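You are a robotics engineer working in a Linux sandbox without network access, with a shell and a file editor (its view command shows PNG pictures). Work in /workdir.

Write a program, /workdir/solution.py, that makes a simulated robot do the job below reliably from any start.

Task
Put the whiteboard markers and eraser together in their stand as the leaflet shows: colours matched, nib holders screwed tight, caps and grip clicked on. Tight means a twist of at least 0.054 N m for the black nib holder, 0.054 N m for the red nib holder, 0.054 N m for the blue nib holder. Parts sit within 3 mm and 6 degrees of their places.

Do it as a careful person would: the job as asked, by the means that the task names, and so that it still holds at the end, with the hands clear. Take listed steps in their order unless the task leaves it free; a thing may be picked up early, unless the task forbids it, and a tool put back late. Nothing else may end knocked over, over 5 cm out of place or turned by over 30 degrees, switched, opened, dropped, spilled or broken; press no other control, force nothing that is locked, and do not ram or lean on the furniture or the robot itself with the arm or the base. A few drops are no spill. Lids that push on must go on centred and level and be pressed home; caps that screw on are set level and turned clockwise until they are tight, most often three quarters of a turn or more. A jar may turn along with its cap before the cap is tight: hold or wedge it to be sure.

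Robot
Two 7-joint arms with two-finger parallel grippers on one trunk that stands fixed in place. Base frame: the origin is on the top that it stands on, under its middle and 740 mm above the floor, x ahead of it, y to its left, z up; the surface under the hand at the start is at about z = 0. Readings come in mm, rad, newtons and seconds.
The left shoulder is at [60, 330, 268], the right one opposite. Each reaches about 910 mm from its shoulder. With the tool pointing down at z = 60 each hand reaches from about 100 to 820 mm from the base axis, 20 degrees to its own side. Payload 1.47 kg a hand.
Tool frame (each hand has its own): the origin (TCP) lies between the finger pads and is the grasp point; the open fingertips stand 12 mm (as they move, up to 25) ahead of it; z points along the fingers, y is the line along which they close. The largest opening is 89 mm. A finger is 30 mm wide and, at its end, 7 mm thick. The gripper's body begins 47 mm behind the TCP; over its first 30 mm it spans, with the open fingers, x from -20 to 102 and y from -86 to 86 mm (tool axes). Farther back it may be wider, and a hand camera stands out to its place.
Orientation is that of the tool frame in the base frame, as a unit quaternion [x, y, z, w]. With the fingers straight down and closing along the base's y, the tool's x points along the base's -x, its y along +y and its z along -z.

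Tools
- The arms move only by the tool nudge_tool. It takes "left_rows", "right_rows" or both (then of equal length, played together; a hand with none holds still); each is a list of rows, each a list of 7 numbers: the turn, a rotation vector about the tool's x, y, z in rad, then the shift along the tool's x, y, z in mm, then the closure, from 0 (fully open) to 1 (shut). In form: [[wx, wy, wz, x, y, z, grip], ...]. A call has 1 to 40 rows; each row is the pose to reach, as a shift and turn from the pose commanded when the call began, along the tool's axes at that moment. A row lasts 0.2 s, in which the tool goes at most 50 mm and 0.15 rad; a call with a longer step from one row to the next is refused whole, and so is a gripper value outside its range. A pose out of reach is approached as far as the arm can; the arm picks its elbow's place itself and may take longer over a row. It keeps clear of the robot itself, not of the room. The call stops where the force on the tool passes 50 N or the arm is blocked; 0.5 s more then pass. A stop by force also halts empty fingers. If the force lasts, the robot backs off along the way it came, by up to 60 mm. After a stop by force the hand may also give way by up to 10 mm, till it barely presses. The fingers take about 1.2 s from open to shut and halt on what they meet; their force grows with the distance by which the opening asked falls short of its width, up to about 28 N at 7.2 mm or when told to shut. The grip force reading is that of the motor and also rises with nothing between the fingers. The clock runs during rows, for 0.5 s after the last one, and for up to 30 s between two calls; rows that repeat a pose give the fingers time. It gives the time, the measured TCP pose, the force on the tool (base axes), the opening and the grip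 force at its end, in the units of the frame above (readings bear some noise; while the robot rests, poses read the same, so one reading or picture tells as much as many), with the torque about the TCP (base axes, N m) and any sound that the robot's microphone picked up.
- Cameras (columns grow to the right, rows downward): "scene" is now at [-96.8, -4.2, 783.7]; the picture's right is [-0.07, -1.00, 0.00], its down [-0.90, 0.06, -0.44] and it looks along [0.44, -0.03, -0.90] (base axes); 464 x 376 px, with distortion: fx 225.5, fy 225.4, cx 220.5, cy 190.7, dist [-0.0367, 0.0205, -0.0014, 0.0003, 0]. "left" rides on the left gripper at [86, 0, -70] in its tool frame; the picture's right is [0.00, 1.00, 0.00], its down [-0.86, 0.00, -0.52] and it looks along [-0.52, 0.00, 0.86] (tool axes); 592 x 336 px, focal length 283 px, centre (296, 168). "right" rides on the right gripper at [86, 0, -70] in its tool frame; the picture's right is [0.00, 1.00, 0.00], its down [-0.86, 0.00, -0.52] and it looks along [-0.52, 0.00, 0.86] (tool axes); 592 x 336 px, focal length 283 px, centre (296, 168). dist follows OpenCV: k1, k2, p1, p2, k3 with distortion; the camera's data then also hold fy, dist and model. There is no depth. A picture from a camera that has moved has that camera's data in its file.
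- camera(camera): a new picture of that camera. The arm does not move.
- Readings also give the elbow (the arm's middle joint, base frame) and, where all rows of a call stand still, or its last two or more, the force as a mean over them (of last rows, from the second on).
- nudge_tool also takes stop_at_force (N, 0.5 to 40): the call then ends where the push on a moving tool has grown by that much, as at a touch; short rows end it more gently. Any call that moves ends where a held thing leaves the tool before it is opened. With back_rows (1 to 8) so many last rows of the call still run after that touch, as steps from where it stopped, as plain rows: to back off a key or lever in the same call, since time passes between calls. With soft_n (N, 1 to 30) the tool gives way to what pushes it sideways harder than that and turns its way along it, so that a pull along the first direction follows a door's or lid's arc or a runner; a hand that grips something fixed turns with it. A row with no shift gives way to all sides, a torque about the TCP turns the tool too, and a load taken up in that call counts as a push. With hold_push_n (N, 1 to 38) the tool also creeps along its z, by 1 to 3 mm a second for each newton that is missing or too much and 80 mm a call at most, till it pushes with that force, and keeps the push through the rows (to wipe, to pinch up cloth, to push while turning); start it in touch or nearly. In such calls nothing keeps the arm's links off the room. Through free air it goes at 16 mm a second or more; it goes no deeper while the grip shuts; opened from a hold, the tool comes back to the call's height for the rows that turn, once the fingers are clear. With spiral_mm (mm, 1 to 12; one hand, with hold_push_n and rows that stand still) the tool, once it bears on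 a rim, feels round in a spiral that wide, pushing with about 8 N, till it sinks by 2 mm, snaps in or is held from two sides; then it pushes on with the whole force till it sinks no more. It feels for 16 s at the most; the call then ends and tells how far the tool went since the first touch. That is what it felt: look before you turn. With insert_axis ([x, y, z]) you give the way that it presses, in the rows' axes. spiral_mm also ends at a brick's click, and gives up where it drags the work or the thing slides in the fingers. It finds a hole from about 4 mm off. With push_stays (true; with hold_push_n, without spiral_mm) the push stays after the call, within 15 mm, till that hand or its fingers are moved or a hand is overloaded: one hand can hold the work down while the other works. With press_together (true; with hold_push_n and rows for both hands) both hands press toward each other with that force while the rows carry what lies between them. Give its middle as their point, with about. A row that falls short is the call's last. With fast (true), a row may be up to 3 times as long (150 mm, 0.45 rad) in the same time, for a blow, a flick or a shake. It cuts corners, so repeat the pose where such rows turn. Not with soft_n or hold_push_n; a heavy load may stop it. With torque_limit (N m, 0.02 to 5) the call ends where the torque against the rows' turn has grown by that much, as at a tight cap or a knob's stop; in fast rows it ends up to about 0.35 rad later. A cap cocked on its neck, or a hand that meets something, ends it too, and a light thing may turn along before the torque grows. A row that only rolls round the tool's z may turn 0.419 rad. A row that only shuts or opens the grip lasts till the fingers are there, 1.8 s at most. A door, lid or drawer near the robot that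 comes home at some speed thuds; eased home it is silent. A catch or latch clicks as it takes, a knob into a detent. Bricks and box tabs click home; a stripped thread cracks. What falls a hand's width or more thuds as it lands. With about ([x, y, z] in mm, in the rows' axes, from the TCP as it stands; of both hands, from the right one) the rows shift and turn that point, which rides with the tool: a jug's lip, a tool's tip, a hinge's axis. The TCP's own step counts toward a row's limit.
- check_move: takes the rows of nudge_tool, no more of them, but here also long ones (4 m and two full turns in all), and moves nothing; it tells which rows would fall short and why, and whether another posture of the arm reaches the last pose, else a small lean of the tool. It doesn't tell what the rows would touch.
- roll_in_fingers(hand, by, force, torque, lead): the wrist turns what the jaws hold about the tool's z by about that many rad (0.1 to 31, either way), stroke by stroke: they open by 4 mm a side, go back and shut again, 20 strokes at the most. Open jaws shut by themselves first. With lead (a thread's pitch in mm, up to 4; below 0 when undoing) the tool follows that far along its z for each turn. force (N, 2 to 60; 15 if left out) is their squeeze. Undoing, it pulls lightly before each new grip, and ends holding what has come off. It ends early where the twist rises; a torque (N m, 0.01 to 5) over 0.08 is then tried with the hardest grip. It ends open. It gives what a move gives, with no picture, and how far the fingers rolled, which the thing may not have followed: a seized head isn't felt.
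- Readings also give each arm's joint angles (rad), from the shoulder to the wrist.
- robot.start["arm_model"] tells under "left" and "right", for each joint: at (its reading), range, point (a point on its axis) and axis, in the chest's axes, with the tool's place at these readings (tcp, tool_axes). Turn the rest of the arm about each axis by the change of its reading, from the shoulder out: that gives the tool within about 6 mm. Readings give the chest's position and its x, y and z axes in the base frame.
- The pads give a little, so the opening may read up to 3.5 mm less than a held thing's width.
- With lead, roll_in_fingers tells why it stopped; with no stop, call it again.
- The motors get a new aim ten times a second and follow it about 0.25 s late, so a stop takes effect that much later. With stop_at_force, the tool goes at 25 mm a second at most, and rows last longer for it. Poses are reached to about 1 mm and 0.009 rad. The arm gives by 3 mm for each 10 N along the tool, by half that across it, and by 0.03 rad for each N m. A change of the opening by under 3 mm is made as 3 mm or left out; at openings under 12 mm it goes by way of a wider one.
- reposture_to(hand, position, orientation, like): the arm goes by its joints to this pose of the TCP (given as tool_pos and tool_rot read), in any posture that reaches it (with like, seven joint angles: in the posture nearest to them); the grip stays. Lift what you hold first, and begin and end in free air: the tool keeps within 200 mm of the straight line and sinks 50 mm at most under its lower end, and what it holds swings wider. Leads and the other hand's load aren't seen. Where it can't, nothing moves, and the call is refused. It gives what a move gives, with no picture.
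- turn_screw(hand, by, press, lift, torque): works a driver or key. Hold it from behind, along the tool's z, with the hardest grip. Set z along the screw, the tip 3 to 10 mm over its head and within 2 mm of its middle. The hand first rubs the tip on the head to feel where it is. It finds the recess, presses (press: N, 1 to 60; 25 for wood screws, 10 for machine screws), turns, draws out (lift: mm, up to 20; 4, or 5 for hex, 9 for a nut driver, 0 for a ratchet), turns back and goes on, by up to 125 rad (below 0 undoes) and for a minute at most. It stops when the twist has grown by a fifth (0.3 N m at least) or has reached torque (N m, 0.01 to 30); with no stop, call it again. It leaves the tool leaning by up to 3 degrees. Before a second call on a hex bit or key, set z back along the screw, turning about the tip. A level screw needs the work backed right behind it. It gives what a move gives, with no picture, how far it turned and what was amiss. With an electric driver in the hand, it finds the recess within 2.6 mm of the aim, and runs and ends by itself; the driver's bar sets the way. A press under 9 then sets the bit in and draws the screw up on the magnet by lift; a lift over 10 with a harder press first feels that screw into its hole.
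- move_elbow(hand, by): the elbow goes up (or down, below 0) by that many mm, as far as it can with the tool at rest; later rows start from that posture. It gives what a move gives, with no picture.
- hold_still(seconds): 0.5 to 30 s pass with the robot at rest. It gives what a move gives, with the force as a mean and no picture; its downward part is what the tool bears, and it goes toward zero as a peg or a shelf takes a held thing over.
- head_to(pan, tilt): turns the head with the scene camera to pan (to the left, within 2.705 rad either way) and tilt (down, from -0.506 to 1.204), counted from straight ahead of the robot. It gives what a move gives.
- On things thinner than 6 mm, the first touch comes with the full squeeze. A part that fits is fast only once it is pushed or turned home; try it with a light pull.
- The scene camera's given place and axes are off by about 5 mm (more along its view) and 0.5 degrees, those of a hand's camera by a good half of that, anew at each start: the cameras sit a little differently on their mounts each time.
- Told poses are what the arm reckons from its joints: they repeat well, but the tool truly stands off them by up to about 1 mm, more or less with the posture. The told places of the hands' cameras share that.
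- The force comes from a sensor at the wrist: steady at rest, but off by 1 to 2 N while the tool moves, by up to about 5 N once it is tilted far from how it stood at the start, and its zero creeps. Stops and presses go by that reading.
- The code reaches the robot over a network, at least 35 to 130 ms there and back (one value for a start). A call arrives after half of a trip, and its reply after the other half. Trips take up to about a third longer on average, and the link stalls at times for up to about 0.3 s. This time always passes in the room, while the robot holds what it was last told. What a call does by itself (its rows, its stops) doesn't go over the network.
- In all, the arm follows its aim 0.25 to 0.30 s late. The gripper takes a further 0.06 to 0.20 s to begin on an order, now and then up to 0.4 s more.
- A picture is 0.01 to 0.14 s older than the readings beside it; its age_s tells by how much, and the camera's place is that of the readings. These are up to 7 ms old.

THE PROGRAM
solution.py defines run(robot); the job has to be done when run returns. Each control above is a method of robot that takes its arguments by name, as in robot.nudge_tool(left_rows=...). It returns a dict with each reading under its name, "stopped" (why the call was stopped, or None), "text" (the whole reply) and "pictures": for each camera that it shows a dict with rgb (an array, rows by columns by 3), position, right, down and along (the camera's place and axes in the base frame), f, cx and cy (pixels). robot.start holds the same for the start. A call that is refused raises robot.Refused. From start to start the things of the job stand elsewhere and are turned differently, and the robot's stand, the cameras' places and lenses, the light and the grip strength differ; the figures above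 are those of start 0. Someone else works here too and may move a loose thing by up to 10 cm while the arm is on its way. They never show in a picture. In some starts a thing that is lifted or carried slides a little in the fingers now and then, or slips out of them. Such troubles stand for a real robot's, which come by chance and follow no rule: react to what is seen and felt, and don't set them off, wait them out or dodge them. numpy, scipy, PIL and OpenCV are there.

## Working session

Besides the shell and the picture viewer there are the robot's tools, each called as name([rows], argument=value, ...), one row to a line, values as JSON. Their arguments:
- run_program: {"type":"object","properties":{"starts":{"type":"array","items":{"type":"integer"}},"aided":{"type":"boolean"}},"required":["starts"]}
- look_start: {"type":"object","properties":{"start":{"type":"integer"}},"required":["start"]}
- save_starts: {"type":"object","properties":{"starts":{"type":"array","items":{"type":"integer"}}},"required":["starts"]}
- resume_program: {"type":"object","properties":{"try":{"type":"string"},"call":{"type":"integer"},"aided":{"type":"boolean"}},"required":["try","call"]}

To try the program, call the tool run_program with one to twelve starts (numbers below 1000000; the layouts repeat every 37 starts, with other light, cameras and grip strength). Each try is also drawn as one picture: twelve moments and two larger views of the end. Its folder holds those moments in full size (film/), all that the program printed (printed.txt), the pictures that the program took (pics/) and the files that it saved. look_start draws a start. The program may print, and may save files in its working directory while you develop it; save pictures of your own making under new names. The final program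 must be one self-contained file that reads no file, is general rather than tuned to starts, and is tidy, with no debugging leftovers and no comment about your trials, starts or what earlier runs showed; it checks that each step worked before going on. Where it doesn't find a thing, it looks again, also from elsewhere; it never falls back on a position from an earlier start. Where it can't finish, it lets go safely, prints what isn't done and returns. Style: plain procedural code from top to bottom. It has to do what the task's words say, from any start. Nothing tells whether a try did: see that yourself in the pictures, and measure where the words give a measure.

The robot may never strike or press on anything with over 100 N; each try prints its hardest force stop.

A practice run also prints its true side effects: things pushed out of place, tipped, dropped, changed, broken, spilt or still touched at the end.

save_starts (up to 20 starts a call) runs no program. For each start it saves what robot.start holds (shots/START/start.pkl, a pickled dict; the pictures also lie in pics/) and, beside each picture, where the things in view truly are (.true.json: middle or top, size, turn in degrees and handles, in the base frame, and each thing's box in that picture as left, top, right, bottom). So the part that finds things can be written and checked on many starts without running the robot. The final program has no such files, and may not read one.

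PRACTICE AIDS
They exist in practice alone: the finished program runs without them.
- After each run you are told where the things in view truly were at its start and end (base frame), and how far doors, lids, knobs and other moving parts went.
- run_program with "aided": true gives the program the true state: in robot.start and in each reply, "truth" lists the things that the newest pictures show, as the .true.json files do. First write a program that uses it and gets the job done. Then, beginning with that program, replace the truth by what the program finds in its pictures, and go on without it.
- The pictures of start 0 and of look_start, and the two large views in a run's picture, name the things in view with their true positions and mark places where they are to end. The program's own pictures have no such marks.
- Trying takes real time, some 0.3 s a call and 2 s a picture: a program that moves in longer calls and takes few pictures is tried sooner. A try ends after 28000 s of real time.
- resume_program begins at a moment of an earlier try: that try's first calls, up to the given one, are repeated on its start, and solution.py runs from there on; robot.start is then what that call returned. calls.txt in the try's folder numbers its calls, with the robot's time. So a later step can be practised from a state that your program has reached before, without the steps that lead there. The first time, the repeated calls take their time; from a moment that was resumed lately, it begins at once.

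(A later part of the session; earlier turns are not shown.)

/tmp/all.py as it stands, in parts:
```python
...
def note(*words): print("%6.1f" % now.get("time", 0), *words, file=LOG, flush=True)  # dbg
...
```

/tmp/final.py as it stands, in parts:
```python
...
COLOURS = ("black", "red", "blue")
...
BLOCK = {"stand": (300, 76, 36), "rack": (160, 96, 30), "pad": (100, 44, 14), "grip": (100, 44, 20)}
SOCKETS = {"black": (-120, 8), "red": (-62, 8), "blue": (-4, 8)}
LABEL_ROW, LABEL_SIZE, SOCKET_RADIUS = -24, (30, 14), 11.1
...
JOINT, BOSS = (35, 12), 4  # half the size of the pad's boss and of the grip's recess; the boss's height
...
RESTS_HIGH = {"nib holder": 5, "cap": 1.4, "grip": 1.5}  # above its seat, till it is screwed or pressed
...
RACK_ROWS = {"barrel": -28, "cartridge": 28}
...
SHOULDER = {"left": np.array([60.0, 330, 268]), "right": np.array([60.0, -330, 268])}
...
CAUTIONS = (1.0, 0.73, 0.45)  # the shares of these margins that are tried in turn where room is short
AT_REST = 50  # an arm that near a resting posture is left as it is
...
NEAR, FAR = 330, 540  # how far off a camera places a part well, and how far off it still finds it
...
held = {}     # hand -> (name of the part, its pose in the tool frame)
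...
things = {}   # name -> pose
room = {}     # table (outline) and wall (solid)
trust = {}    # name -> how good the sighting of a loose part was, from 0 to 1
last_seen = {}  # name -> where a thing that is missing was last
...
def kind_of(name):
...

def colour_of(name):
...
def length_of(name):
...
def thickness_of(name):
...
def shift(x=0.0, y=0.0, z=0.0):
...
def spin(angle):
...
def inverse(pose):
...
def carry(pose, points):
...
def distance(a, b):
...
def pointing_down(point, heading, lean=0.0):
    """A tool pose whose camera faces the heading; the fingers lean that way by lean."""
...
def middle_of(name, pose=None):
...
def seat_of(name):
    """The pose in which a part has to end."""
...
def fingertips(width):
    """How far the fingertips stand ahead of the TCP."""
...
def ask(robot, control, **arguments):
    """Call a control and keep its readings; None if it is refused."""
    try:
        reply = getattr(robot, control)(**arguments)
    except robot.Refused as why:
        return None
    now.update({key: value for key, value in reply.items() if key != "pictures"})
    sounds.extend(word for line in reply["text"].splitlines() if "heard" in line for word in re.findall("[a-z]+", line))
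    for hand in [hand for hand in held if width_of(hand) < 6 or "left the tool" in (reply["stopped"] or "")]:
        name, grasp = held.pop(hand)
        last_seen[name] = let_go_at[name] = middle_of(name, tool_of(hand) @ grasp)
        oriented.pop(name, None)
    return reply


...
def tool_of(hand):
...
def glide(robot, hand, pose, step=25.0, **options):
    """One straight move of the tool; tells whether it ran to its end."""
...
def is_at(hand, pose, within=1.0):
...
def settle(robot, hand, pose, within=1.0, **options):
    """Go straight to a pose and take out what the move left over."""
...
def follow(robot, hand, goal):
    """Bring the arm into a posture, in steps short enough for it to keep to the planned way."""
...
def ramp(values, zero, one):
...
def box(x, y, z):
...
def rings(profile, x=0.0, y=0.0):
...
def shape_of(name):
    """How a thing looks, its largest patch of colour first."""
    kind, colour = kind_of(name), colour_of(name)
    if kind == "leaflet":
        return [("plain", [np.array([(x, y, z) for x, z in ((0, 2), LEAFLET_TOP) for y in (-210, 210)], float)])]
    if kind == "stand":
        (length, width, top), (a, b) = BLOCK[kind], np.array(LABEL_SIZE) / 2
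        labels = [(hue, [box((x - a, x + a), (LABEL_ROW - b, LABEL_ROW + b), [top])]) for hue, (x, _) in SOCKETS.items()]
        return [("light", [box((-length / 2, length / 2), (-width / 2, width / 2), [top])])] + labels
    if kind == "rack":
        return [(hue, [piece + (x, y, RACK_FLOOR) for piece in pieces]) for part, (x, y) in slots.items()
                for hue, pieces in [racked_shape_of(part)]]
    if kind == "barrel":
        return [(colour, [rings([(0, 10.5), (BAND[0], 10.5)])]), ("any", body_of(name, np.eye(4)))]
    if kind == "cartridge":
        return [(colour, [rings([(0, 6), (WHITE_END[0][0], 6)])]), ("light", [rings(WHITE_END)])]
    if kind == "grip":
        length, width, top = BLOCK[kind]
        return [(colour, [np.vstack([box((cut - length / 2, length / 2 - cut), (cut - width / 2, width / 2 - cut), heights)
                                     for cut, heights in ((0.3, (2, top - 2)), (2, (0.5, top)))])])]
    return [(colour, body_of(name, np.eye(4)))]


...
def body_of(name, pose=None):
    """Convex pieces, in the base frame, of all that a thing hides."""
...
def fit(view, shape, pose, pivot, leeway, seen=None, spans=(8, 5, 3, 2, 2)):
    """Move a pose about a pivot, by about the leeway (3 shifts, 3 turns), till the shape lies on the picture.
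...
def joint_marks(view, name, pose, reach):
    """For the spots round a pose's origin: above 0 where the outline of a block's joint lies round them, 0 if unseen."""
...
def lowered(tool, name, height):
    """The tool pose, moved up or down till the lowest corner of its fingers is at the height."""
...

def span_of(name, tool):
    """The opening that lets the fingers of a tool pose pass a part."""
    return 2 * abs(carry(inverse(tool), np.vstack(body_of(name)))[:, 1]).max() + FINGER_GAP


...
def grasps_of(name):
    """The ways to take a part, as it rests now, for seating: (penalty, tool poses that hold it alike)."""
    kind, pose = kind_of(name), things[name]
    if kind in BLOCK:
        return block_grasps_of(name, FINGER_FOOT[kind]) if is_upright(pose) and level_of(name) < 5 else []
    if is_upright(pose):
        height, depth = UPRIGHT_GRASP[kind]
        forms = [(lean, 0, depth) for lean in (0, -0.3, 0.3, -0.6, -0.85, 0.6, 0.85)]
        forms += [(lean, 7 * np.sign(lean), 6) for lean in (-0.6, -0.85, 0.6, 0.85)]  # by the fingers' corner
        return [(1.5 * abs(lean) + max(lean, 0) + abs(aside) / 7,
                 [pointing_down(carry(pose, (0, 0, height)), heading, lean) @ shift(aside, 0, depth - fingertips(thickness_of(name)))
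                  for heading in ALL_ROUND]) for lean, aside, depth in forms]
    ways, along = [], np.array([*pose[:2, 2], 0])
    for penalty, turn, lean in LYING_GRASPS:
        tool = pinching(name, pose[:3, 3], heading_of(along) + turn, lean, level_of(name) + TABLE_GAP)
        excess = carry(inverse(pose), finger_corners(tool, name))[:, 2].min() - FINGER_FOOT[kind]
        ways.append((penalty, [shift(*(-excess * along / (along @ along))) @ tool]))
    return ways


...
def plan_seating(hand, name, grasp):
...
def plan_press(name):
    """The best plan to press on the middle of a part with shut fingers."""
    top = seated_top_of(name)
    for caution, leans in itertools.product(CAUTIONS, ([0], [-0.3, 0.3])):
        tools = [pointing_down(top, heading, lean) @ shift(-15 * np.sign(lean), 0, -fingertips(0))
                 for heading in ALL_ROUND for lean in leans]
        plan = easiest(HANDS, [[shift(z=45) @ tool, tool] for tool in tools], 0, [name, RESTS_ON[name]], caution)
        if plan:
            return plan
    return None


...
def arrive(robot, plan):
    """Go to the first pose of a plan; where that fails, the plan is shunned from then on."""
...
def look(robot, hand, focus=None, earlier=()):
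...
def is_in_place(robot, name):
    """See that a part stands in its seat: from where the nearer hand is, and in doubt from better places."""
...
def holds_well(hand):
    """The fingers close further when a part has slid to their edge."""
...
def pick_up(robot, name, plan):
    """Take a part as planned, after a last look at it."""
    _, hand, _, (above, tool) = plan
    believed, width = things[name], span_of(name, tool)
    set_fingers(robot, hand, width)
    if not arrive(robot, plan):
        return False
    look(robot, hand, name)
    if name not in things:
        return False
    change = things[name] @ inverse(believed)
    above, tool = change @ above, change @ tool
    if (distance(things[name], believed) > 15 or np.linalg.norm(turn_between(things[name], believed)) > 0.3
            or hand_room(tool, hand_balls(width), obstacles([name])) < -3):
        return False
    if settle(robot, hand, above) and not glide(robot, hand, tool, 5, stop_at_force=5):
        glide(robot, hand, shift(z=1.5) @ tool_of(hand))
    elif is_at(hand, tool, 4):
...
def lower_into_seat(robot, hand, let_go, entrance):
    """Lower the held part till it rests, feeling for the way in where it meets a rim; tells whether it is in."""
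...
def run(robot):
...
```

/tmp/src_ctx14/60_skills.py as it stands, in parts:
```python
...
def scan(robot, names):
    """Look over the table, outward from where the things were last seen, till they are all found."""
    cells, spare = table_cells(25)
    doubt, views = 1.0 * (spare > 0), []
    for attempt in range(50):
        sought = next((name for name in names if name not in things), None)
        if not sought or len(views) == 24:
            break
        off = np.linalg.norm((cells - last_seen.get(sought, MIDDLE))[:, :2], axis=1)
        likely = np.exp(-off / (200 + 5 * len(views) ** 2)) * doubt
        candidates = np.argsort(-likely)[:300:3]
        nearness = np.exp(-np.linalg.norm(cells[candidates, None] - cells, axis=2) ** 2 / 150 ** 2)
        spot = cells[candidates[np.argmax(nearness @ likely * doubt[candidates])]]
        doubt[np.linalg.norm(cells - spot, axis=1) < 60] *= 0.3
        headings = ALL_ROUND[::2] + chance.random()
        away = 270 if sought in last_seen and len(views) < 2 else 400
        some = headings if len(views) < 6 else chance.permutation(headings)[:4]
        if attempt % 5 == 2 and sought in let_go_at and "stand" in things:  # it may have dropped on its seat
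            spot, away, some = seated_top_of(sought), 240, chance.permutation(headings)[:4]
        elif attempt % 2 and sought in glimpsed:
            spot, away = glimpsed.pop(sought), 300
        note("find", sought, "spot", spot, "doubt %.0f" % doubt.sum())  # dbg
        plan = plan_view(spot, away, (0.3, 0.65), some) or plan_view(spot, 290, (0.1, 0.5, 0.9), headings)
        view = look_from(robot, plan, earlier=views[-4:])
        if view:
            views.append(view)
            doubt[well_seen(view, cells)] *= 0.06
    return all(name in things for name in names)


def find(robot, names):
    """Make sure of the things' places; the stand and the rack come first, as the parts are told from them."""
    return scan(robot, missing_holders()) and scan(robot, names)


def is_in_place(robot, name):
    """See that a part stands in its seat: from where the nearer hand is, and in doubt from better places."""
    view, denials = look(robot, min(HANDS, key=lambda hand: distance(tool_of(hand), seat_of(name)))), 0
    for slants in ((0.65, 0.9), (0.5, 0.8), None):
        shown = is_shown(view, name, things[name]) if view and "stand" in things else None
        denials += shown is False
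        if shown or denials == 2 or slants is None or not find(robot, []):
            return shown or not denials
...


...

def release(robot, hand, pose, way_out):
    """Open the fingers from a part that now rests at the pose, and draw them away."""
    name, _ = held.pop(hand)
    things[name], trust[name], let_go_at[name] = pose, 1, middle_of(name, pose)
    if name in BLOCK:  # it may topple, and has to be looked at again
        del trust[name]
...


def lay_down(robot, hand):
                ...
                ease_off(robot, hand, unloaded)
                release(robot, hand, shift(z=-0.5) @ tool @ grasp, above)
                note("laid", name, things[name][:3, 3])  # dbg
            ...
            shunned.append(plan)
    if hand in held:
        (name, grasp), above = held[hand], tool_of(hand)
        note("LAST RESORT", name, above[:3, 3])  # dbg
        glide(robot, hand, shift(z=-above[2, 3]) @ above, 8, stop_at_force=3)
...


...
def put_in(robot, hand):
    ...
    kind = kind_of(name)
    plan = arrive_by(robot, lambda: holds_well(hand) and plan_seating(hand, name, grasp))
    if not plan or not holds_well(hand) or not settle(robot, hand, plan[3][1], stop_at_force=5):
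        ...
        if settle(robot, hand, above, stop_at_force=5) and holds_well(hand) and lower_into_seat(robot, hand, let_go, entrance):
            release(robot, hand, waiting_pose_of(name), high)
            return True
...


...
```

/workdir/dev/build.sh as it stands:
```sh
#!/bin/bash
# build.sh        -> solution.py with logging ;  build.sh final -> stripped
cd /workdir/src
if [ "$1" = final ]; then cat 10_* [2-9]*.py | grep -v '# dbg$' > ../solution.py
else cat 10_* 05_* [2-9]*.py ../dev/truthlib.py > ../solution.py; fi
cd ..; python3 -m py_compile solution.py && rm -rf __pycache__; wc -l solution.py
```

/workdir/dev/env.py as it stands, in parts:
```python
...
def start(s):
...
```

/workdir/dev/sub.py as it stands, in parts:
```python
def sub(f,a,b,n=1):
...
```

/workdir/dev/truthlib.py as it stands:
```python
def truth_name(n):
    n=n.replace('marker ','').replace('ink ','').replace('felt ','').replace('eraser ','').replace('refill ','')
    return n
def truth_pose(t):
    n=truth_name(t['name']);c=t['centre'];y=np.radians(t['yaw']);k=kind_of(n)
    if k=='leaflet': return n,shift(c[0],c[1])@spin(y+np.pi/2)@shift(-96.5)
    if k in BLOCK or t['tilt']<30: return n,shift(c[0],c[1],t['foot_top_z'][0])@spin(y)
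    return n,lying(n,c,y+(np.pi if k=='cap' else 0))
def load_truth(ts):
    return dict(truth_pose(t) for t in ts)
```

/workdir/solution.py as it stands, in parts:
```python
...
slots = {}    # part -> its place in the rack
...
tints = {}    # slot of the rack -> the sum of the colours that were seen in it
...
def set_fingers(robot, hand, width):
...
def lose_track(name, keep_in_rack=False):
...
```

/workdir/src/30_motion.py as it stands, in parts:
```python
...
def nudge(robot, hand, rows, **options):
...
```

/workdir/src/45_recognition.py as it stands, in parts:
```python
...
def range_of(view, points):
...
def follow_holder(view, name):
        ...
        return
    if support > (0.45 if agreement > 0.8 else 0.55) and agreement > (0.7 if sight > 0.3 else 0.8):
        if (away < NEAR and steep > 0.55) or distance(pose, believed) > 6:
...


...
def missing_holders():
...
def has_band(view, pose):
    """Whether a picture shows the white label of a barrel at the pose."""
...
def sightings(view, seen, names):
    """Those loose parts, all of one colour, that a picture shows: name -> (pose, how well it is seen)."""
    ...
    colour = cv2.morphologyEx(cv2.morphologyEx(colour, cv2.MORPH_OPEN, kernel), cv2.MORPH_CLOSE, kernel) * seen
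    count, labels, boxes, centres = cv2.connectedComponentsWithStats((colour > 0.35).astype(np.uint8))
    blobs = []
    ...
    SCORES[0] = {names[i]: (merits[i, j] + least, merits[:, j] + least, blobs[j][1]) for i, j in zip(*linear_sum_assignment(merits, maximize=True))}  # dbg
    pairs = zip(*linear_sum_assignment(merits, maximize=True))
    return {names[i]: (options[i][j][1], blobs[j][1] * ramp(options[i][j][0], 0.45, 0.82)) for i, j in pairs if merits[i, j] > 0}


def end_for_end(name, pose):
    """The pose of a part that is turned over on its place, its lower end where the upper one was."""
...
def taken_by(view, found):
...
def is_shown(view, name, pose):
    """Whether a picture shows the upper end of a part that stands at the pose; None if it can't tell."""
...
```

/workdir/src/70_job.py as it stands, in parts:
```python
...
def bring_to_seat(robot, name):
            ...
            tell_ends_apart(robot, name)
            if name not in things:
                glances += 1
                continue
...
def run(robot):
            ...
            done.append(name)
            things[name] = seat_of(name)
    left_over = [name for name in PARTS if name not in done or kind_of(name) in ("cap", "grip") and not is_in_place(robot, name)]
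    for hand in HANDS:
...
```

```bash
cd /workdir/src; for f in 10_* [2-9]*.py; do grep -v '# dbg$' $f | awk -v f=$f 'length>120 {print f": "$0}'; done; grep -n "\brow\b" 20_* 40_* 45_* 50_* | grep -v dbg | cut -c1-170; grep -n "\bstep\b" 30_* 40_* 50_* | cut -c1-150
```

```text
10_geometry.py: PARTS = [colour + " " + kind for kind in ("barrel", "cartridge", "nib holder", "cap") for colour in COLOURS] + ["pad", "grip"]
10_geometry.py:             + np.clip(0.5 - many[:, 5], 0, 1) + 2 * np.clip(1.15 - many[:, 3], 0, 1) + 6 * np.clip(many[:, 3] - 2.7, 0, 1))
20_clearance.py: # The robot keeps its hands out of these zones round an arm's base: middle and half length in x, radius, lower and upper end.
20_clearance.py:     across = np.hypot(np.maximum(abs(x - SHOULDER["left"][0] - middle) - half, 0), abs(y) - SHOULDER["left"][1]) - radius
20_clearance.py:     first, second = np.nonzero((links[:, None] - links[None] >= 3) & (coarse | (np.arange(len(links)) % 3 == 0))[:, None])
30_motion.py:     return any(apart(hand, posture, joints_of(hand)) <= AT_REST or follow(robot, hand, posture) for posture in choices[:3])
40_vision.py:     return pieces + [rings([(0, 49), (47, 49)], -2)] + [rings([(0, 65), (11, 65)], x, y) for x, y, _ in SHOULDER.values()]
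40_vision.py:         labels = [(hue, [box((x - a, x + a), (LABEL_ROW - b, LABEL_ROW + b), [top])]) for hue, (x, _) in SOCKETS.items()]
40_vision.py:         return [(colour, [np.vstack([box((cut - length / 2, length / 2 - cut), (cut - width / 2, width / 2 - cut), heights)
40_vision.py:     """For the spots round a pose's origin: above 0 where the outline of a block's joint lies round them, 0 if unseen."""
40_vision.py:     halves = [cv2.matchTemplate(edges[:, half], rim[:, half], cv2.TM_CCOEFF_NORMED) for half in (slice(-18), slice(18, None))]
40_vision.py:             total = sum((2 * sample(view["maps"][colour], spots) - 1) * sight for view, spots, sight in zip(views, pixels, sights))
45_recognition.py:             template += [("any", x, y, z, 0.6) for z in (55, 75, 90)] + [("wood", x + dx, y, 90, 0.5) for dx in (-26, 26)]
45_recognition.py:     """Fit the stand or the rack to a picture: its pose, how well its edges and its colours agree, the share in sight."""
45_recognition.py:     elif is_needed(name) and sight > 0.3 and (support < 0.3 or agreement < (0.7 if sight > 0.5 and away < NEAR else 0.6)):
45_recognition.py:         pose, support, sight = fit(view, shape_of("leaflet"), believed, believed, (6, 6, 0, 0, 0, 0.02), seen, (12, 8, 5, 3, 2))
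45_recognition.py:     """The pixels in which a loose part may show: the table, the stand's and the rack's bare tops, colour on their sides."""
45_recognition.py:             marks += [carry(things[name], rings([(BLOCK[name][2], SOCKET_RADIUS)], *spot)) for spot in SOCKETS.values() if name == "stand"]
45_recognition.py:     return (patch * np.minimum(2 * blob, 1)).sum() / ((patch * seen).sum() + ((1 - patch) * ramp(blob, 0.5, 1)).sum() + 1)
45_recognition.py:     return {names[i]: (options[i][j][1], blobs[j][1] * ramp(options[i][j][0], 0.45, 0.82)) for i, j in pairs if merits[i, j] > 0}
45_recognition.py:     return in_sight and range_of(view, middle) < FAR and (view["maps"][colour_of(name)] * around).sum() < 0.25 * patch.sum()
45_recognition.py:         found.update(sightings(view, seen * (1 - taken_by(view, found)), [name for name in names if name not in barrel]))
45_recognition.py:                 if support > (0.38 if name in slots else 0.55) and sight > 0.4 and (name not in barrel or has_band(view, pose)):
45_recognition.py:     """Above 0 if the end of a cap or a block that faces the camera looks like its lower one, below 0 if like the upper."""
45_recognition.py:         return joint_marks(view, name, facing @ shift(z=-BOSS * (name == "pad")), 3).max() * (-2 if name == "pad" else 2)
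45_recognition.py:         alike = [turned @ spin(turn) for turned in (pose, end_for_end(name, pose)) for turn in (0, np.pi)[:1 + (name in BLOCK)]]
45_recognition.py:     return [name for name in seated + racked if name in things and range_of(view, middle_of(name)) < range_of(view, point)
45_recognition.py:     ends = [np.maximum(piece, (-99, -99, low)) * (0.8, 0.8, 1) for piece in body_of(name, np.eye(4)) if piece[:, 2].max() > low]
45_recognition.py:     if seen.sum() < max(0.4 * patch.sum(), 25) or range_of(view, middle) > NEAR or patch[1:-1, 1:-1].sum() < patch.sum():
45_recognition.py:             if np.linalg.norm((last_seen[name] - pose[:3, 3])[:2]) < 40 and name not in things and is_shown(view, name, pose):
50_planning.py:                  [pointing_down(carry(pose, (0, 0, height)), heading, lean) @ shift(aside, 0, depth - fingertips(thickness_of(name)))
50_planning.py:     """Strokes of a fingertip that would free a part, the best first: (start, move), behind the part or else on its top."""
50_planning.py:         tools = [lowered(pointing_down(start, heading, lean) @ shift(-15 * np.sign(lean), 0, -fingertips(0)), name, start[2])
50_planning.py:     for caution, stroke in [*itertools.product(CAUTIONS, (4.1, 2.9, 2.1, 1.3)), (CAUTIONS[-1], 0.9), (CAUTIONS[-1], 0.6)]:
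60_skills.py:     if arrive(robot, plan) and look(robot, hand, name) and name in things and np.linalg.norm(middle_of(name) - believed) < 4:
60_skills.py:         if not is_at(hand, start, 9) or not glide(robot, hand, end @ inverse(start) @ tool_of(hand), 5, stop_at_force=7):
60_skills.py:         astray = height > entrance + 12 or (hangs and height < entrance - 4.5)  # a cartridge that low is beside the barrel
60_skills.py:         if settle(robot, hand, above, stop_at_force=5) and holds_well(hand) and lower_into_seat(robot, hand, let_go, entrance):
70_job.py:     """Calibrate the hand cameras, find the table and the leaflet, then the stand and the parts; False without a table."""
70_job.py:     slots.update({colour + " " + kind: (x, y) for kind, y in RACK_ROWS.items() for colour, x in zip(COLOURS, RACK_COLUMNS)})
70_job.py:     left_over = [name for name in PARTS if name not in done or kind_of(name) in ("cap", "grip") and not is_in_place(robot, name)]
70_job.py:     print("Not done: " + ", ".join(left_over) if left_over else "The markers and the eraser are together in their stand.")
20_clearance.py:2:# A solid is a box with rounded edges, packed as one row: middle, axes, half sizes, radius.
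20_clearance.py:52:    rows = [row for name in things if name not in skip for row in solids_of(name)]
40_vision.py:90:    pieces = [carry(frame(row[:3], row[3:12].reshape(3, 3)),
40_vision.py:91:                    (box(*zip(-row[12:15], row[12:15]))[:, None] + BALL * row[15]).reshape(-1, 3))
40_vision.py:92:              for row in np.vstack([MAST[2:4], FEET[1::2]])]
45_recognition.py:141:    """Tell which part stands in which slot: of a row, the red one looks reddest and the blue one bluest."""
45_recognition.py:270:    merits = np.array([[max(score - least, 0) for score, _ in row] for row in options])
50_planning.py:148:    around = np.vstack([row for other in things if other != name for row in solids_of(other)] + [MAST, FEET])
50_planning.py:188:    solids = np.vstack([row for name in things for row in solids_of(name)] + [MAST, FEET])
30_motion.py:59:def glide(robot, hand, pose, step=25.0, **options):
30_motion.py:63:    count = int(np.clip(np.ceil(max(np.linalg.norm(move) / step, np.linalg.norm(turn) / 0.12)), 1, 40))
30_motion.py:68:def step(robot, hand, moves):
30_motion.py:158:                note("last step", hand, apart(hand, joints_of(hand), goal))  # dbg
40_vision.py:251:        step = np.zeros(6)
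40_vision.py:253:            weights = 0.3 / (1 + ((offsets - slopes @ step) / max(scale * span, 0.6)) ** 2) ** 2
40_vision.py:254:            step = np.linalg.solve((slopes.T * weights) @ slopes + np.diag(leeway ** -2),
40_vision.py:256:        change += step
40_vision.py:258:        support = (abs(offsets - slopes @ step) < 1.3).sum() / len(edges)
40_vision.py:297:def search(views, template, step, headings, inset=0.0):
40_vision.py:299:    pad = int(max(np.hypot(x, y) for _, x, y, _, _ in template) / step) + 2
40_vision.py:302:    xs, ys = (np.arange(corners[:, i].min() - pad * step, corners[:, i].max() + pad * step, step) for i in (0, 1))
40_vision.py:317:            i, j = np.round(rotation_z(heading)[:2, :2] @ (x, y) / step).astype(int) + pad
50_planning.py:182:def table_cells(step):
50_planning.py:184:    xs = np.arange(-1000, 1301, step)
```

```bash
cd /workdir; cp -r src /tmp/src_pre_tidy; python - <<'E'
import re,glob
exec(open('/workdir/dev/sub.py').read())
for f in glob.glob('/workdir/src/*.py')+glob.glob('/workdir/dev/exp_*.py'):
    s=open(f).read(); o=s
    s=re.sub(r'(?<![\w.])row\((?=hand)','row_for(',s)
    s=re.sub(r'(?<![\w.])step\(robot','step_through(robot',s)
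    s=re.sub(r'(?<![\w.])reach\(hand','chain_through(hand',s)
    if s!=o: open(f,'w').write(s)
s=open('/workdir/src/30_motion.py').read(); s=re.sub(r'\bsample\b','trial',s); open('/workdir/src/30_motion.py','w').write(s)
sub('30_motion.py','''    except robot.Refused as why:
        note("refused", control, why)  # dbg
''','''    except robot.Refused:
        note("refused", control, sys.exc_info()[1])  # dbg
''')
sub('45_recognition.py','count, labels, boxes, centres = cv2','_, labels, boxes, centres = cv2')
sub('10_geometry.py','''PARTS = [colour + " " + kind for kind in ("barrel", "cartridge", "nib holder", "cap") for colour in COLOURS] + ["pad", "grip"]
''','''MARKER = ("barrel", "cartridge", "nib holder", "cap")
PARTS = [colour + " " + kind for kind in MARKER for colour in COLOURS] + ["pad", "grip"]  # in the leaflet's order
''')
sub('10_geometry.py','''            + np.clip(0.5 - many[:, 5], 0, 1) + 2 * np.clip(1.15 - many[:, 3], 0, 1) + 6 * np.clip(many[:, 3] - 2.7, 0, 1))''',
'''            + np.clip(0.5 - many[:, 5], 0, 1) + 2 * np.clip(1.15 - many[:, 3], 0, 1)
            + 6 * np.clip(many[:, 3] - 2.7, 0, 1))''')
sub('10_geometry.py','''room = {}     # table (outline) and wall (solid)''','''room = {}     # the table (pose and half size) and the walls (solids)''')
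sub('20_clearance.py','''# The robot keeps its hands out of these zones round an arm's base: middle and half length in x, radius, lower and upper end.''',
'''# Zones round an arm's base that the robot keeps its hands out of: middle and half length in x, radius, bottom, top.''')
sub('20_clearance.py','''    across = np.hypot(np.maximum(abs(x - SHOULDER["left"][0] - middle) - half, 0), abs(y) - SHOULDER["left"][1]) - radius
''','''    base_x, base_y, _ = SHOULDER["left"]
    across = np.hypot(np.maximum(abs(x - base_x - middle) - half, 0), abs(y) - base_y) - radius
''')
sub('20_clearance.py','''    first, second = np.nonzero((links[:, None] - links[None] >= 3) & (coarse | (np.arange(len(links)) % 3 == 0))[:, None])
''','''    tested = coarse | (np.arange(len(links)) % 3 == 0)
    first, second = np.nonzero((links[:, None] - links[None] >= 3) & tested[:, None])
''')
sub('30_motion.py','''<= AT_REST or follow(robot, hand, posture) for posture in choices[:3])''','''<= AT_REST or follow(robot, hand, posture)
               for posture in choices[:3])''')
sub('40_vision.py','''    return pieces + [rings([(0, 49), (47, 49)], -2)] + [rings([(0, 65), (11, 65)], x, y) for x, y, _ in SHOULDER.values()]
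''','''    flanges = [rings([(0, 65), (11, 65)], x, y) for x, y, _ in SHOULDER.values()]
    return pieces + [rings([(0, 49), (47, 49)], -2)] + flanges
''')
sub('40_vision.py','''LABEL_ROW + b), [top])]) for hue, (x, _) in SOCKETS.items()]''','''LABEL_ROW + b), [top])])
                  for hue, (x, _) in SOCKETS.items()]''')
sub('40_vision.py','''        length, width, top = BLOCK[kind]
        return [(colour, [np.vstack([box((cut - length / 2, length / 2 - cut), (cut - width / 2, width / 2 - cut), heights)
''','''        (x, y, _), top = np.array(BLOCK[kind]) / 2, length_of(name)
        return [(colour, [np.vstack([box((cut - x, x - cut), (cut - y, y - cut), heights)
''')
sub('40_vision.py','''"""For the spots round a pose's origin: above 0 where the outline of a block's joint lies round them, 0 if unseen."""''',
'''"""For the spots near a pose's origin: above 0 where the outline of a block's joint is round them, 0 if unseen."""''')
sub('40_vision.py','''cv2.TM_CCOEFF_NORMED) for half in (slice''','''cv2.TM_CCOEFF_NORMED)
              for half in (slice''')
sub('40_vision.py','''spots) - 1) * sight for view, spots, sight in zip''','''spots) - 1) * sight
                        for view, spots, sight in zip''')
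sub('45_recognition.py','''(55, 75, 90)] + [("wood", x + dx, y, 90, 0.5) for dx in (-26, 26)]''','''(55, 75, 90)]
            template += [("wood", x + dx, y, 90, 0.5) for dx in (-26, 26)]''')
sub('45_recognition.py','''"""Fit the stand or the rack to a picture: its pose, how well its edges and its colours agree, the share in sight."""''',
'''"""Fit the stand or the rack to a picture: its pose, how well its edges and colours agree, the share in sight."""''')
sub('45_recognition.py','''    if support > (0.45 if agreement > 0.8 else 0.55) and agreement''','''    denied = support < 0.3 or agreement < (0.7 if sight > 0.5 and away < NEAR else 0.6)
    if support > (0.45 if agreement > 0.8 else 0.55) and agreement''')
sub('45_recognition.py','''sight > 0.3 and (support < 0.3 or agreement < (0.7 if sight > 0.5 and away < NEAR else 0.6)):''','''sight > 0.3 and denied:''')
sub('45_recognition.py','''        pose, support, sight = fit(view, shape_of("leaflet"), believed, believed, (6, 6, 0, 0, 0, 0.02), seen, (12, 8, 5, 3, 2))
''','''        leeway = (6, 6, 0, 0, 0, 0.02)
        pose, support, sight = fit(view, shape_of("leaflet"), believed, believed, leeway, seen, (12, 8, 5, 3, 2))
''')
sub('45_recognition.py','''"""The pixels in which a loose part may show: the table, the stand's and the rack's bare tops, colour on their sides."""''',
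'''"""The pixels in which a loose part may show: the table, the holders' bare tops, and colour on their sides."""''')
sub('45_recognition.py','''            marks += [carry(things[name], rings([(BLOCK[name][2], SOCKET_RADIUS)], *spot)) for spot in SOCKETS.values() if name == "stand"]
''','''            marks += [carry(things[name], rings([(BLOCK[name][2], SOCKET_RADIUS)], *spot))
                      for spot in SOCKETS.values() if name == "stand"]
''')
sub('45_recognition.py','''    return (patch * np.minimum(2 * blob, 1)).sum() / ((patch * seen).sum() + ((1 - patch) * ramp(blob, 0.5, 1)).sum() + 1)
''','''    outside = ((1 - patch) * ramp(blob, 0.5, 1)).sum()
    return (patch * np.minimum(2 * blob, 1)).sum() / ((patch * seen).sum() + outside + 1)
''')
sub('45_recognition.py','''    pairs = zip(*linear_sum_assignment(merits, maximize=True))
    return {names[i]: (options[i][j][1], blobs[j][1] * ramp(options[i][j][0], 0.45, 0.82)) for i, j in pairs if merits[i, j] > 0}
''','''    return {names[i]: (options[i][j][1], blobs[j][1] * ramp(options[i][j][0], 0.45, 0.82))
            for i, j in zip(*linear_sum_assignment(merits, maximize=True)) if merits[i, j] > 0}
''')
sub('45_recognition.py','''    return in_sight and range_of(view, middle) < FAR and (view["maps"][colour_of(name)] * around).sum() < 0.25 * patch.sum()
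''','''    coloured = (view["maps"][colour_of(name)] * around).sum()
    return in_sight and range_of(view, middle) < FAR and coloured < 0.25 * patch.sum()
''')
sub('45_recognition.py','''        found.update(sightings(view, seen * (1 - taken_by(view, found)), [name for name in names if name not in barrel]))
''','''        others = [name for name in names if name not in barrel]
        found.update(sightings(view, seen * (1 - taken_by(view, found)), others))
''')
sub('45_recognition.py','''                if support > (0.38 if name in slots else 0.55) and sight > 0.4 and (name not in barrel or has_band(view, pose)):
''','''                fits = support > (0.38 if name in slots else 0.55) and sight > 0.4
                if fits and (name in others or has_band(view, pose)):
''')
sub('45_recognition.py','''"""Above 0 if the end of a cap or a block that faces the camera looks like its lower one, below 0 if like the upper."""''',
'''"""Above 0 if a cap or a block seems to show the camera its lower end, below 0 if its upper one."""''')
sub('45_recognition.py','''        return joint_marks(view, name, facing @ shift(z=-BOSS * (name == "pad")), 3).max() * (-2 if name == "pad" else 2)
''','''        mark = joint_marks(view, name, facing @ shift(z=-BOSS * (name == "pad")), 3).max()
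        return -2 * mark if name == "pad" else 2 * mark
''')
sub('45_recognition.py','''        alike = [turned @ spin(turn) for turned in (pose, end_for_end(name, pose)) for turn in (0, np.pi)[:1 + (name in BLOCK)]]
''','''        turns = (0, np.pi) if name in BLOCK else (0,)
        alike = [turned @ spin(turn) for turned in (pose, end_for_end(name, pose)) for turn in turns]
''')
sub('45_recognition.py','''    return [name for name in seated + racked if name in things and range_of(view, middle_of(name)) < range_of(view, point)
            and np''','''    return [name for name in seated + racked
            if name in things and range_of(view, middle_of(name)) < range_of(view, point)
            and np''')
sub('45_recognition.py','''* (0.8, 0.8, 1) for piece in body_of(name, np.eye(4)) if piece''','''* (0.8, 0.8, 1)
            for piece in body_of(name, np.eye(4)) if piece''')
sub('45_recognition.py','''    if seen.sum() < max(0.4 * patch.sum(), 25) or range_of(view, middle) > NEAR or patch[1:-1, 1:-1].sum() < patch.sum():
''','''    cut_off = patch[1:-1, 1:-1].sum() < patch.sum()
    if cut_off or seen.sum() < max(0.4 * patch.sum(), 25) or range_of(view, middle) > NEAR:
''')
sub('45_recognition.py','''            if np.linalg.norm((last_seen[name] - pose[:3, 3])[:2]) < 40 and name not in things and is_shown(view, name, pose):
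''','''            over_it = np.linalg.norm((last_seen[name] - pose[:3, 3])[:2]) < 40
            if over_it and name not in things and is_shown(view, name, pose):
''')
sub('50_planning.py','''        return [(1.5 * abs(lean) + max(lean, 0) + abs(aside) / 7,
                 [pointing_down(carry(pose, (0, 0, height)), heading, lean) @ shift(aside, 0, depth - fingertips(thickness_of(name)))
                  for heading in ALL_ROUND]) for lean, aside, depth in forms]
''','''        point, tips = carry(pose, (0, 0, height)), fingertips(thickness_of(name))
        return [(1.5 * abs(lean) + max(lean, 0) + abs(aside) / 7,
                 [pointing_down(point, heading, lean) @ shift(aside, 0, depth - tips) for heading in ALL_ROUND])
                for lean, aside, depth in forms]
''')
sub('50_planning.py','''"""Strokes of a fingertip that would free a part, the best first: (start, move), behind the part or else on its top."""''',
'''"""Strokes of a fingertip that would free a part, as (start, move): first from behind it, then on its top."""''')
sub('50_planning.py','''        tools = [lowered(pointing_down(start, heading, lean) @ shift(-15 * np.sign(lean), 0, -fingertips(0)), name, start[2])
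''','''        tools = [lowered(poking(start, heading, lean), name, start[2])
''')
sub('50_planning.py','''        tools = [pointing_down(top, heading, lean) @ shift(-15 * np.sign(lean), 0, -fingertips(0))
                 for heading in ALL_ROUND for lean in leans]
''','''        tools = [poking(top, heading, lean) for heading in ALL_ROUND for lean in leans]
''')
sub('50_planning.py','''def span_of(name, tool):''','''def poking(point, heading, lean):
    """A tool pose whose shut fingers touch the point with their tips, or with their lower corner if they lean."""
    return pointing_down(point, heading, lean) @ shift(-15 * np.sign(lean), 0, -fingertips(0))


def span_of(name, tool):''')
sub('50_planning.py','''    for caution, stroke in [*itertools.product(CAUTIONS, (4.1, 2.9, 2.1, 1.3)), (CAUTIONS[-1], 0.9), (CAUTIONS[-1], 0.6)]:
''','''    cramped = [(CAUTIONS[-1], stroke) for stroke in (0.9, 0.6)]
    for caution, stroke in [*itertools.product(CAUTIONS, (4.1, 2.9, 2.1, 1.3)), *cramped]:
''')
sub('60_skills.py','''    if arrive(robot, plan) and look(robot, hand, name) and name in things and np.linalg.norm(middle_of(name) - believed) < 4:
        glide''','''    if not arrive(robot, plan):
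        return
    look(robot, hand, name)
    if name in things and np.linalg.norm(middle_of(name) - believed) < 4:
        glide''')
sub('60_skills.py','''        if not is_at(hand, start, 9) or not glide(robot, hand, end @ inverse(start) @ tool_of(hand), 5, stop_at_force=7):
''','''        goal = end @ inverse(start) @ tool_of(hand)
        if not is_at(hand, start, 9) or not glide(robot, hand, goal, 5, stop_at_force=7):
''')
sub('60_skills.py','''        astray = height > entrance + 12 or (hangs and height < entrance - 4.5)  # a cartridge that low is beside the barrel
''','''        astray = height > entrance + 12 or (hangs and height < entrance - 4.5)  # that low, it is beside the barrel
''')
sub('60_skills.py','''        if settle(robot, hand, above, stop_at_force=5) and holds_well(hand) and lower_into_seat(robot, hand, let_go, entrance):
''','''        ready = settle(robot, hand, above, stop_at_force=5) and holds_well(hand)
        if ready and lower_into_seat(robot, hand, let_go, entrance):
''')
sub('70_job.py','''"""Calibrate the hand cameras, find the table and the leaflet, then the stand and the parts; False without a table."""''',
'''"""Calibrate the hand cameras and find the table, the leaflet, the stand and the parts; False without a table."""''')
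sub('70_job.py','''(x, y) for kind, y in RACK_ROWS.items() for colour''','''(x, y)
                  for kind, y in RACK_ROWS.items() for colour''')
sub('70_job.py','''    left_over = [name for name in PARTS if name not in done or kind_of(name) in ("cap", "grip") and not is_in_place(robot, name)]
''','''    left_over = [name for name in PARTS
                 if name not in done or (kind_of(name) in ("cap", "grip") and not is_in_place(robot, name))]
''')
sub('70_job.py','''    print("Not done: " + ", ".join(left_over) if left_over else "The markers and the eraser are together in their stand.")
''','''    if left_over:
        print("Not done: " + ", ".join(left_over))
    else:
        print("The markers and the eraser are together in their stand.")
''')
E
cat > dev/lint.py <<'E'
import ast,builtins,collections,subprocess
subprocess.run('cd /workdir/src; cat 10_* [2-9]*.py | grep -v "# dbg$" > /tmp/final.py',shell=True)
src=open('/tmp/final.py').read(); t=ast.parse(src)
for i,l in enumerate(src.splitlines()):
    if len(l)>120: print(i+1,len(l),l)
defs={}
for n in t.body:
    if isinstance(n,ast.FunctionDef): defs[n.name]=n
    elif isinstance(n,ast.Assign):
        for x in ast.walk(n.targets[0]):
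            if isinstance(x,ast.Name): defs[x.id]=n
    elif isinstance(n,(ast.Import,ast.ImportFrom)):
        for a in n.names: defs[(a.asname or a.name)]=n
loads=collections.Counter(x.id for x in ast.walk(t) if isinstance(x,ast.Name) and isinstance(x.ctx,ast.Load))
print('unused globals',[k for k in defs if not loads[k]])
for f in [n for n in t.body if isinstance(n,ast.FunctionDef)]:
    st={x.id for x in ast.walk(f) if isinstance(x,ast.Name) and isinstance(x.ctx,ast.Store)}|{a.arg for x in ast.walk(f) if isinstance(x,ast.arguments) for a in x.args+([x.kwarg] if x.kwarg else [])}|{x.name for x in ast.walk(f) if isinstance(x,ast.FunctionDef) and x is not f}|{x.name for x in ast.walk(f) if isinstance(x,ast.ExceptHandler) and x.name}
    ld={x.id for x in ast.walk(f) if isinstance(x,ast.Name) and isinstance(x.ctx,ast.Load)}
    un=[k for k in st-ld if k!='_']; ud=[k for k in ld-st if k not in defs and not hasattr(builtins,k)]; sh=[k for k in st if k in defs]
    if un or ud or sh: print(f.name,'unused',un,'undefined',ud,'shadows',sh)
E
python dev/lint.py
```

```text
530 123     reply = nudge(robot, hand, [row_for(hand, turn * k / count, move * k / count) for k in range(1, count + 1)], **options)
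unused globals ['run']
```

```bash
cd /workdir; python - <<'E'
exec(open('/workdir/dev/sub.py').read())
sub('30_motion.py','''    reply = nudge(robot, hand, [row_for(hand, turn * k / count, move * k / count) for k in range(1, count + 1)], **options)
''','''    rows = [row_for(hand, turn * k / count, move * k / count) for k in range(1, count + 1)]
    reply = nudge(robot, hand, rows, **options)
''')
sub('60_skills.py','''till they are all found."""''','''till they and the holders are found."""''')
sub('60_skills.py','''for name in names if name not in things), None)''','''for name in missing_holders() + names if name not in things), None)''')
sub('60_skills.py','''    return all(name in things for name in names)
''','''    return all(name in things for name in missing_holders() + names)
''')
sub('60_skills.py','''    return scan(robot, missing_holders()) and scan(robot, names)''','''    return scan(robot, []) and scan(robot, names)''')
sub('60_skills.py','''distance(tool_of(hand), seat_of(name)))), 0''','''distance(tool_of(hand), things[name]))), 0''')
sub('60_skills.py','''def release(robot, hand, pose, way_out):
    """Open the fingers from a part that now rests at the pose, and draw them away."""
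    name, _ = held.pop(hand)
''','''def release(robot, hand, name, pose, way_out):
    """Open the fingers from a part that now rests at the pose, and draw them away."""
    held.pop(hand, None)
''')
sub('60_skills.py','release(robot, hand, shift(z=-0.5)','release(robot, hand, name, shift(z=-0.5)')
sub('60_skills.py','''        if hand in held:
            release(robot, hand, tool_of(hand) @ grasp, above)
''','''        release(robot, hand, name, tool_of(hand) @ grasp, above)
''')
sub('60_skills.py','release(robot, hand, waiting_pose_of','release(robot, hand, name, waiting_pose_of')
sub('60_skills.py','''lambda: holds_well(hand) and plan_seating(hand, name, grasp))''','''lambda: find(robot, []) and holds_well(hand) and plan_seating(hand, name, grasp))''')
sub('70_job.py','''            if name not in things:
                glances''','''            if name not in things or missing_holders():
                glances''')
sub('70_job.py','''            things[name] = seat_of(name)
''','''            things[name] = shift(z=-RESTS_HIGH.get(kind_of(name), 0)) @ things[name]
''')
E
python dev/lint.py; cat dev/exp_drop.py | head -40; ls dev
```

```text
unused globals ['run']


real_put_in, DROPS = put_in, {}


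def put_in(robot, hand):
    name, grasp = held[hand]
    if name in DROPS:
        where = DROPS.pop(name)
        if where == 1:
            plan = plan_seating(hand, name, grasp); arrive(robot, plan)
            glide(robot, hand, shift(*luck.uniform(-25, 25, 2)) @ tool_of(hand))
        elif where == 2:
            plan = plan_laying(hand); arrive(robot, plan)
            glide(robot, hand, shift(*luck.uniform(-25, 25, 2), 40) @ tool_of(hand))
        else:
            glide(robot, hand, shift(*luck.uniform(-30, 30, 2), 35) @ tool_of(hand))
        note("DROP", name, where, tool_of(hand)[:3, 3])
        set_fingers(robot, hand, 45); set_fingers(robot, hand, 0)
        return False
    return real_put_in(robot, hand)


def run(robot):
    global luck
    ROBOT[0] = robot
    luck = np.random.default_rng(int(abs(robot.start["left_tool_pos"][0] * 10)))
    DROPS.update({PARTS[luck.integers(3)]: luck.integers(3), PARTS[3 + luck.integers(3)]: luck.integers(3)})
    get_bearings(robot)
    for _, step_parts in itertools.groupby(PARTS[:6], kind_of):
        for name in 2 * list(step_parts):
            if name not in done: note("=====", name)
            if name not in done and RESTS_ON[name] in done + ["stand"] and fit_part(robot, name):
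                done.append(name)
                things[name] = seat_of(name)
    for hand in HANDS:
        stand_aside(robot, hand)
    take_picture(robot, "scene"); note("FINAL", done)
45_oracle.py
build.sh
env.py
exp0.py
exp_bar.py
exp_bar2.py
exp_block.py
exp_block2.py
exp_drop.py
exp_guard.py
exp_guard2.py
exp_nib.py
exp_nook.py
exp_probe.py
exp_rake.py
flip.py
kin0.py
layouts.py
lg.sh
lib0.py
lint.py
measure_hold_old.py
ortho.py
ov.py
ov2.py
rooms.pkl
sheet.py
sub.py
sum.sh
t_304.py
t_a.py
t_b.py
t_ba.py
t_bal.py
t_bar.py
t_c.py
t_cal.py
t_cart.py
t_cast.py
t_col.py
t_crop.py
t_drop.py
t_end.py
t_face.py
t_face2.py
t_face3.py
t_face4.py
t_face5.py
t_first.py
t_follow.py
t_free.py
t_free2.py
t_grey.py
t_hold.py
t_holds.py
t_lc.py
t_leaf.py
t_leaf2.py
t_loose.py
t_maps.py
t_one.py
t_plan.py
t_rack.py
t_rackplan.py
t_rake.py
t_ref.py
t_replay.py
t_scan.py
t_screw.py
t_seat.py
t_shade.py
t_shade2.py
t_shade3.py
t_sheet.py
t_short.py
t_slide.py
t_stand.py
t_stand2.py
t_start.py
t_taps.py
t_truth.py
t_v.py
t_why.py
tab.py
truthlib.py
```

```bash
cd /workdir; cat > dev/exp_chaos.py <<'E'


real_put_in, real_stock, real_ask, real_run, DROPS = put_in, take_stock, ask, run, {}


def take_stock(views, focus=None):
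    if "stand" in things and luck.random() < 0.09:
        note("CHAOS lost stand"); lose_track("stand"); return
    if "rack" in things and racked and luck.random() < 0.05:
        note("CHAOS lost rack"); lose_track("rack")
        for part in racked:
            lose_track(part, keep_in_rack=True); tints.pop(slots[part], None)
        return
    real_stock(views, focus)


def ask(robot, control, **arguments):
    if control == "reposture_to" and luck.random() < 0.03:
        note("CHAOS refusal"); return None
    return real_ask(robot, control, **arguments)


def put_in(robot, hand):
    name, grasp = held[hand]
    if name in DROPS and "stand" in things:
        where = DROPS.pop(name)
        plan = plan_seating(hand, name, grasp) if where == 1 else None
        if plan:
            arrive(robot, plan)
            glide(robot, hand, shift(*luck.uniform(-25, 25, 2)) @ tool_of(hand))
        else:
            glide(robot, hand, shift(*luck.uniform(-30, 30, 2), 35 + 30 * where) @ tool_of(hand))
        note("DROP", name, where, tool_of(hand)[:3, 3])
        set_fingers(robot, hand, 60); set_fingers(robot, hand, 0)
        return False
    return real_put_in(robot, hand)


def run(robot):
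    global luck
    luck = np.random.default_rng(int(abs(robot.start["left_tool_pos"][0] * 10)))
    DROPS.update({PARTS[6 + luck.integers(3)]: luck.integers(3), PARTS[9 + luck.integers(3)]: luck.integers(3)})
    real_run(robot)
E
dev/build.sh; cat dev/exp_chaos.py >> solution.py
```

```text
2393 solution.py
```

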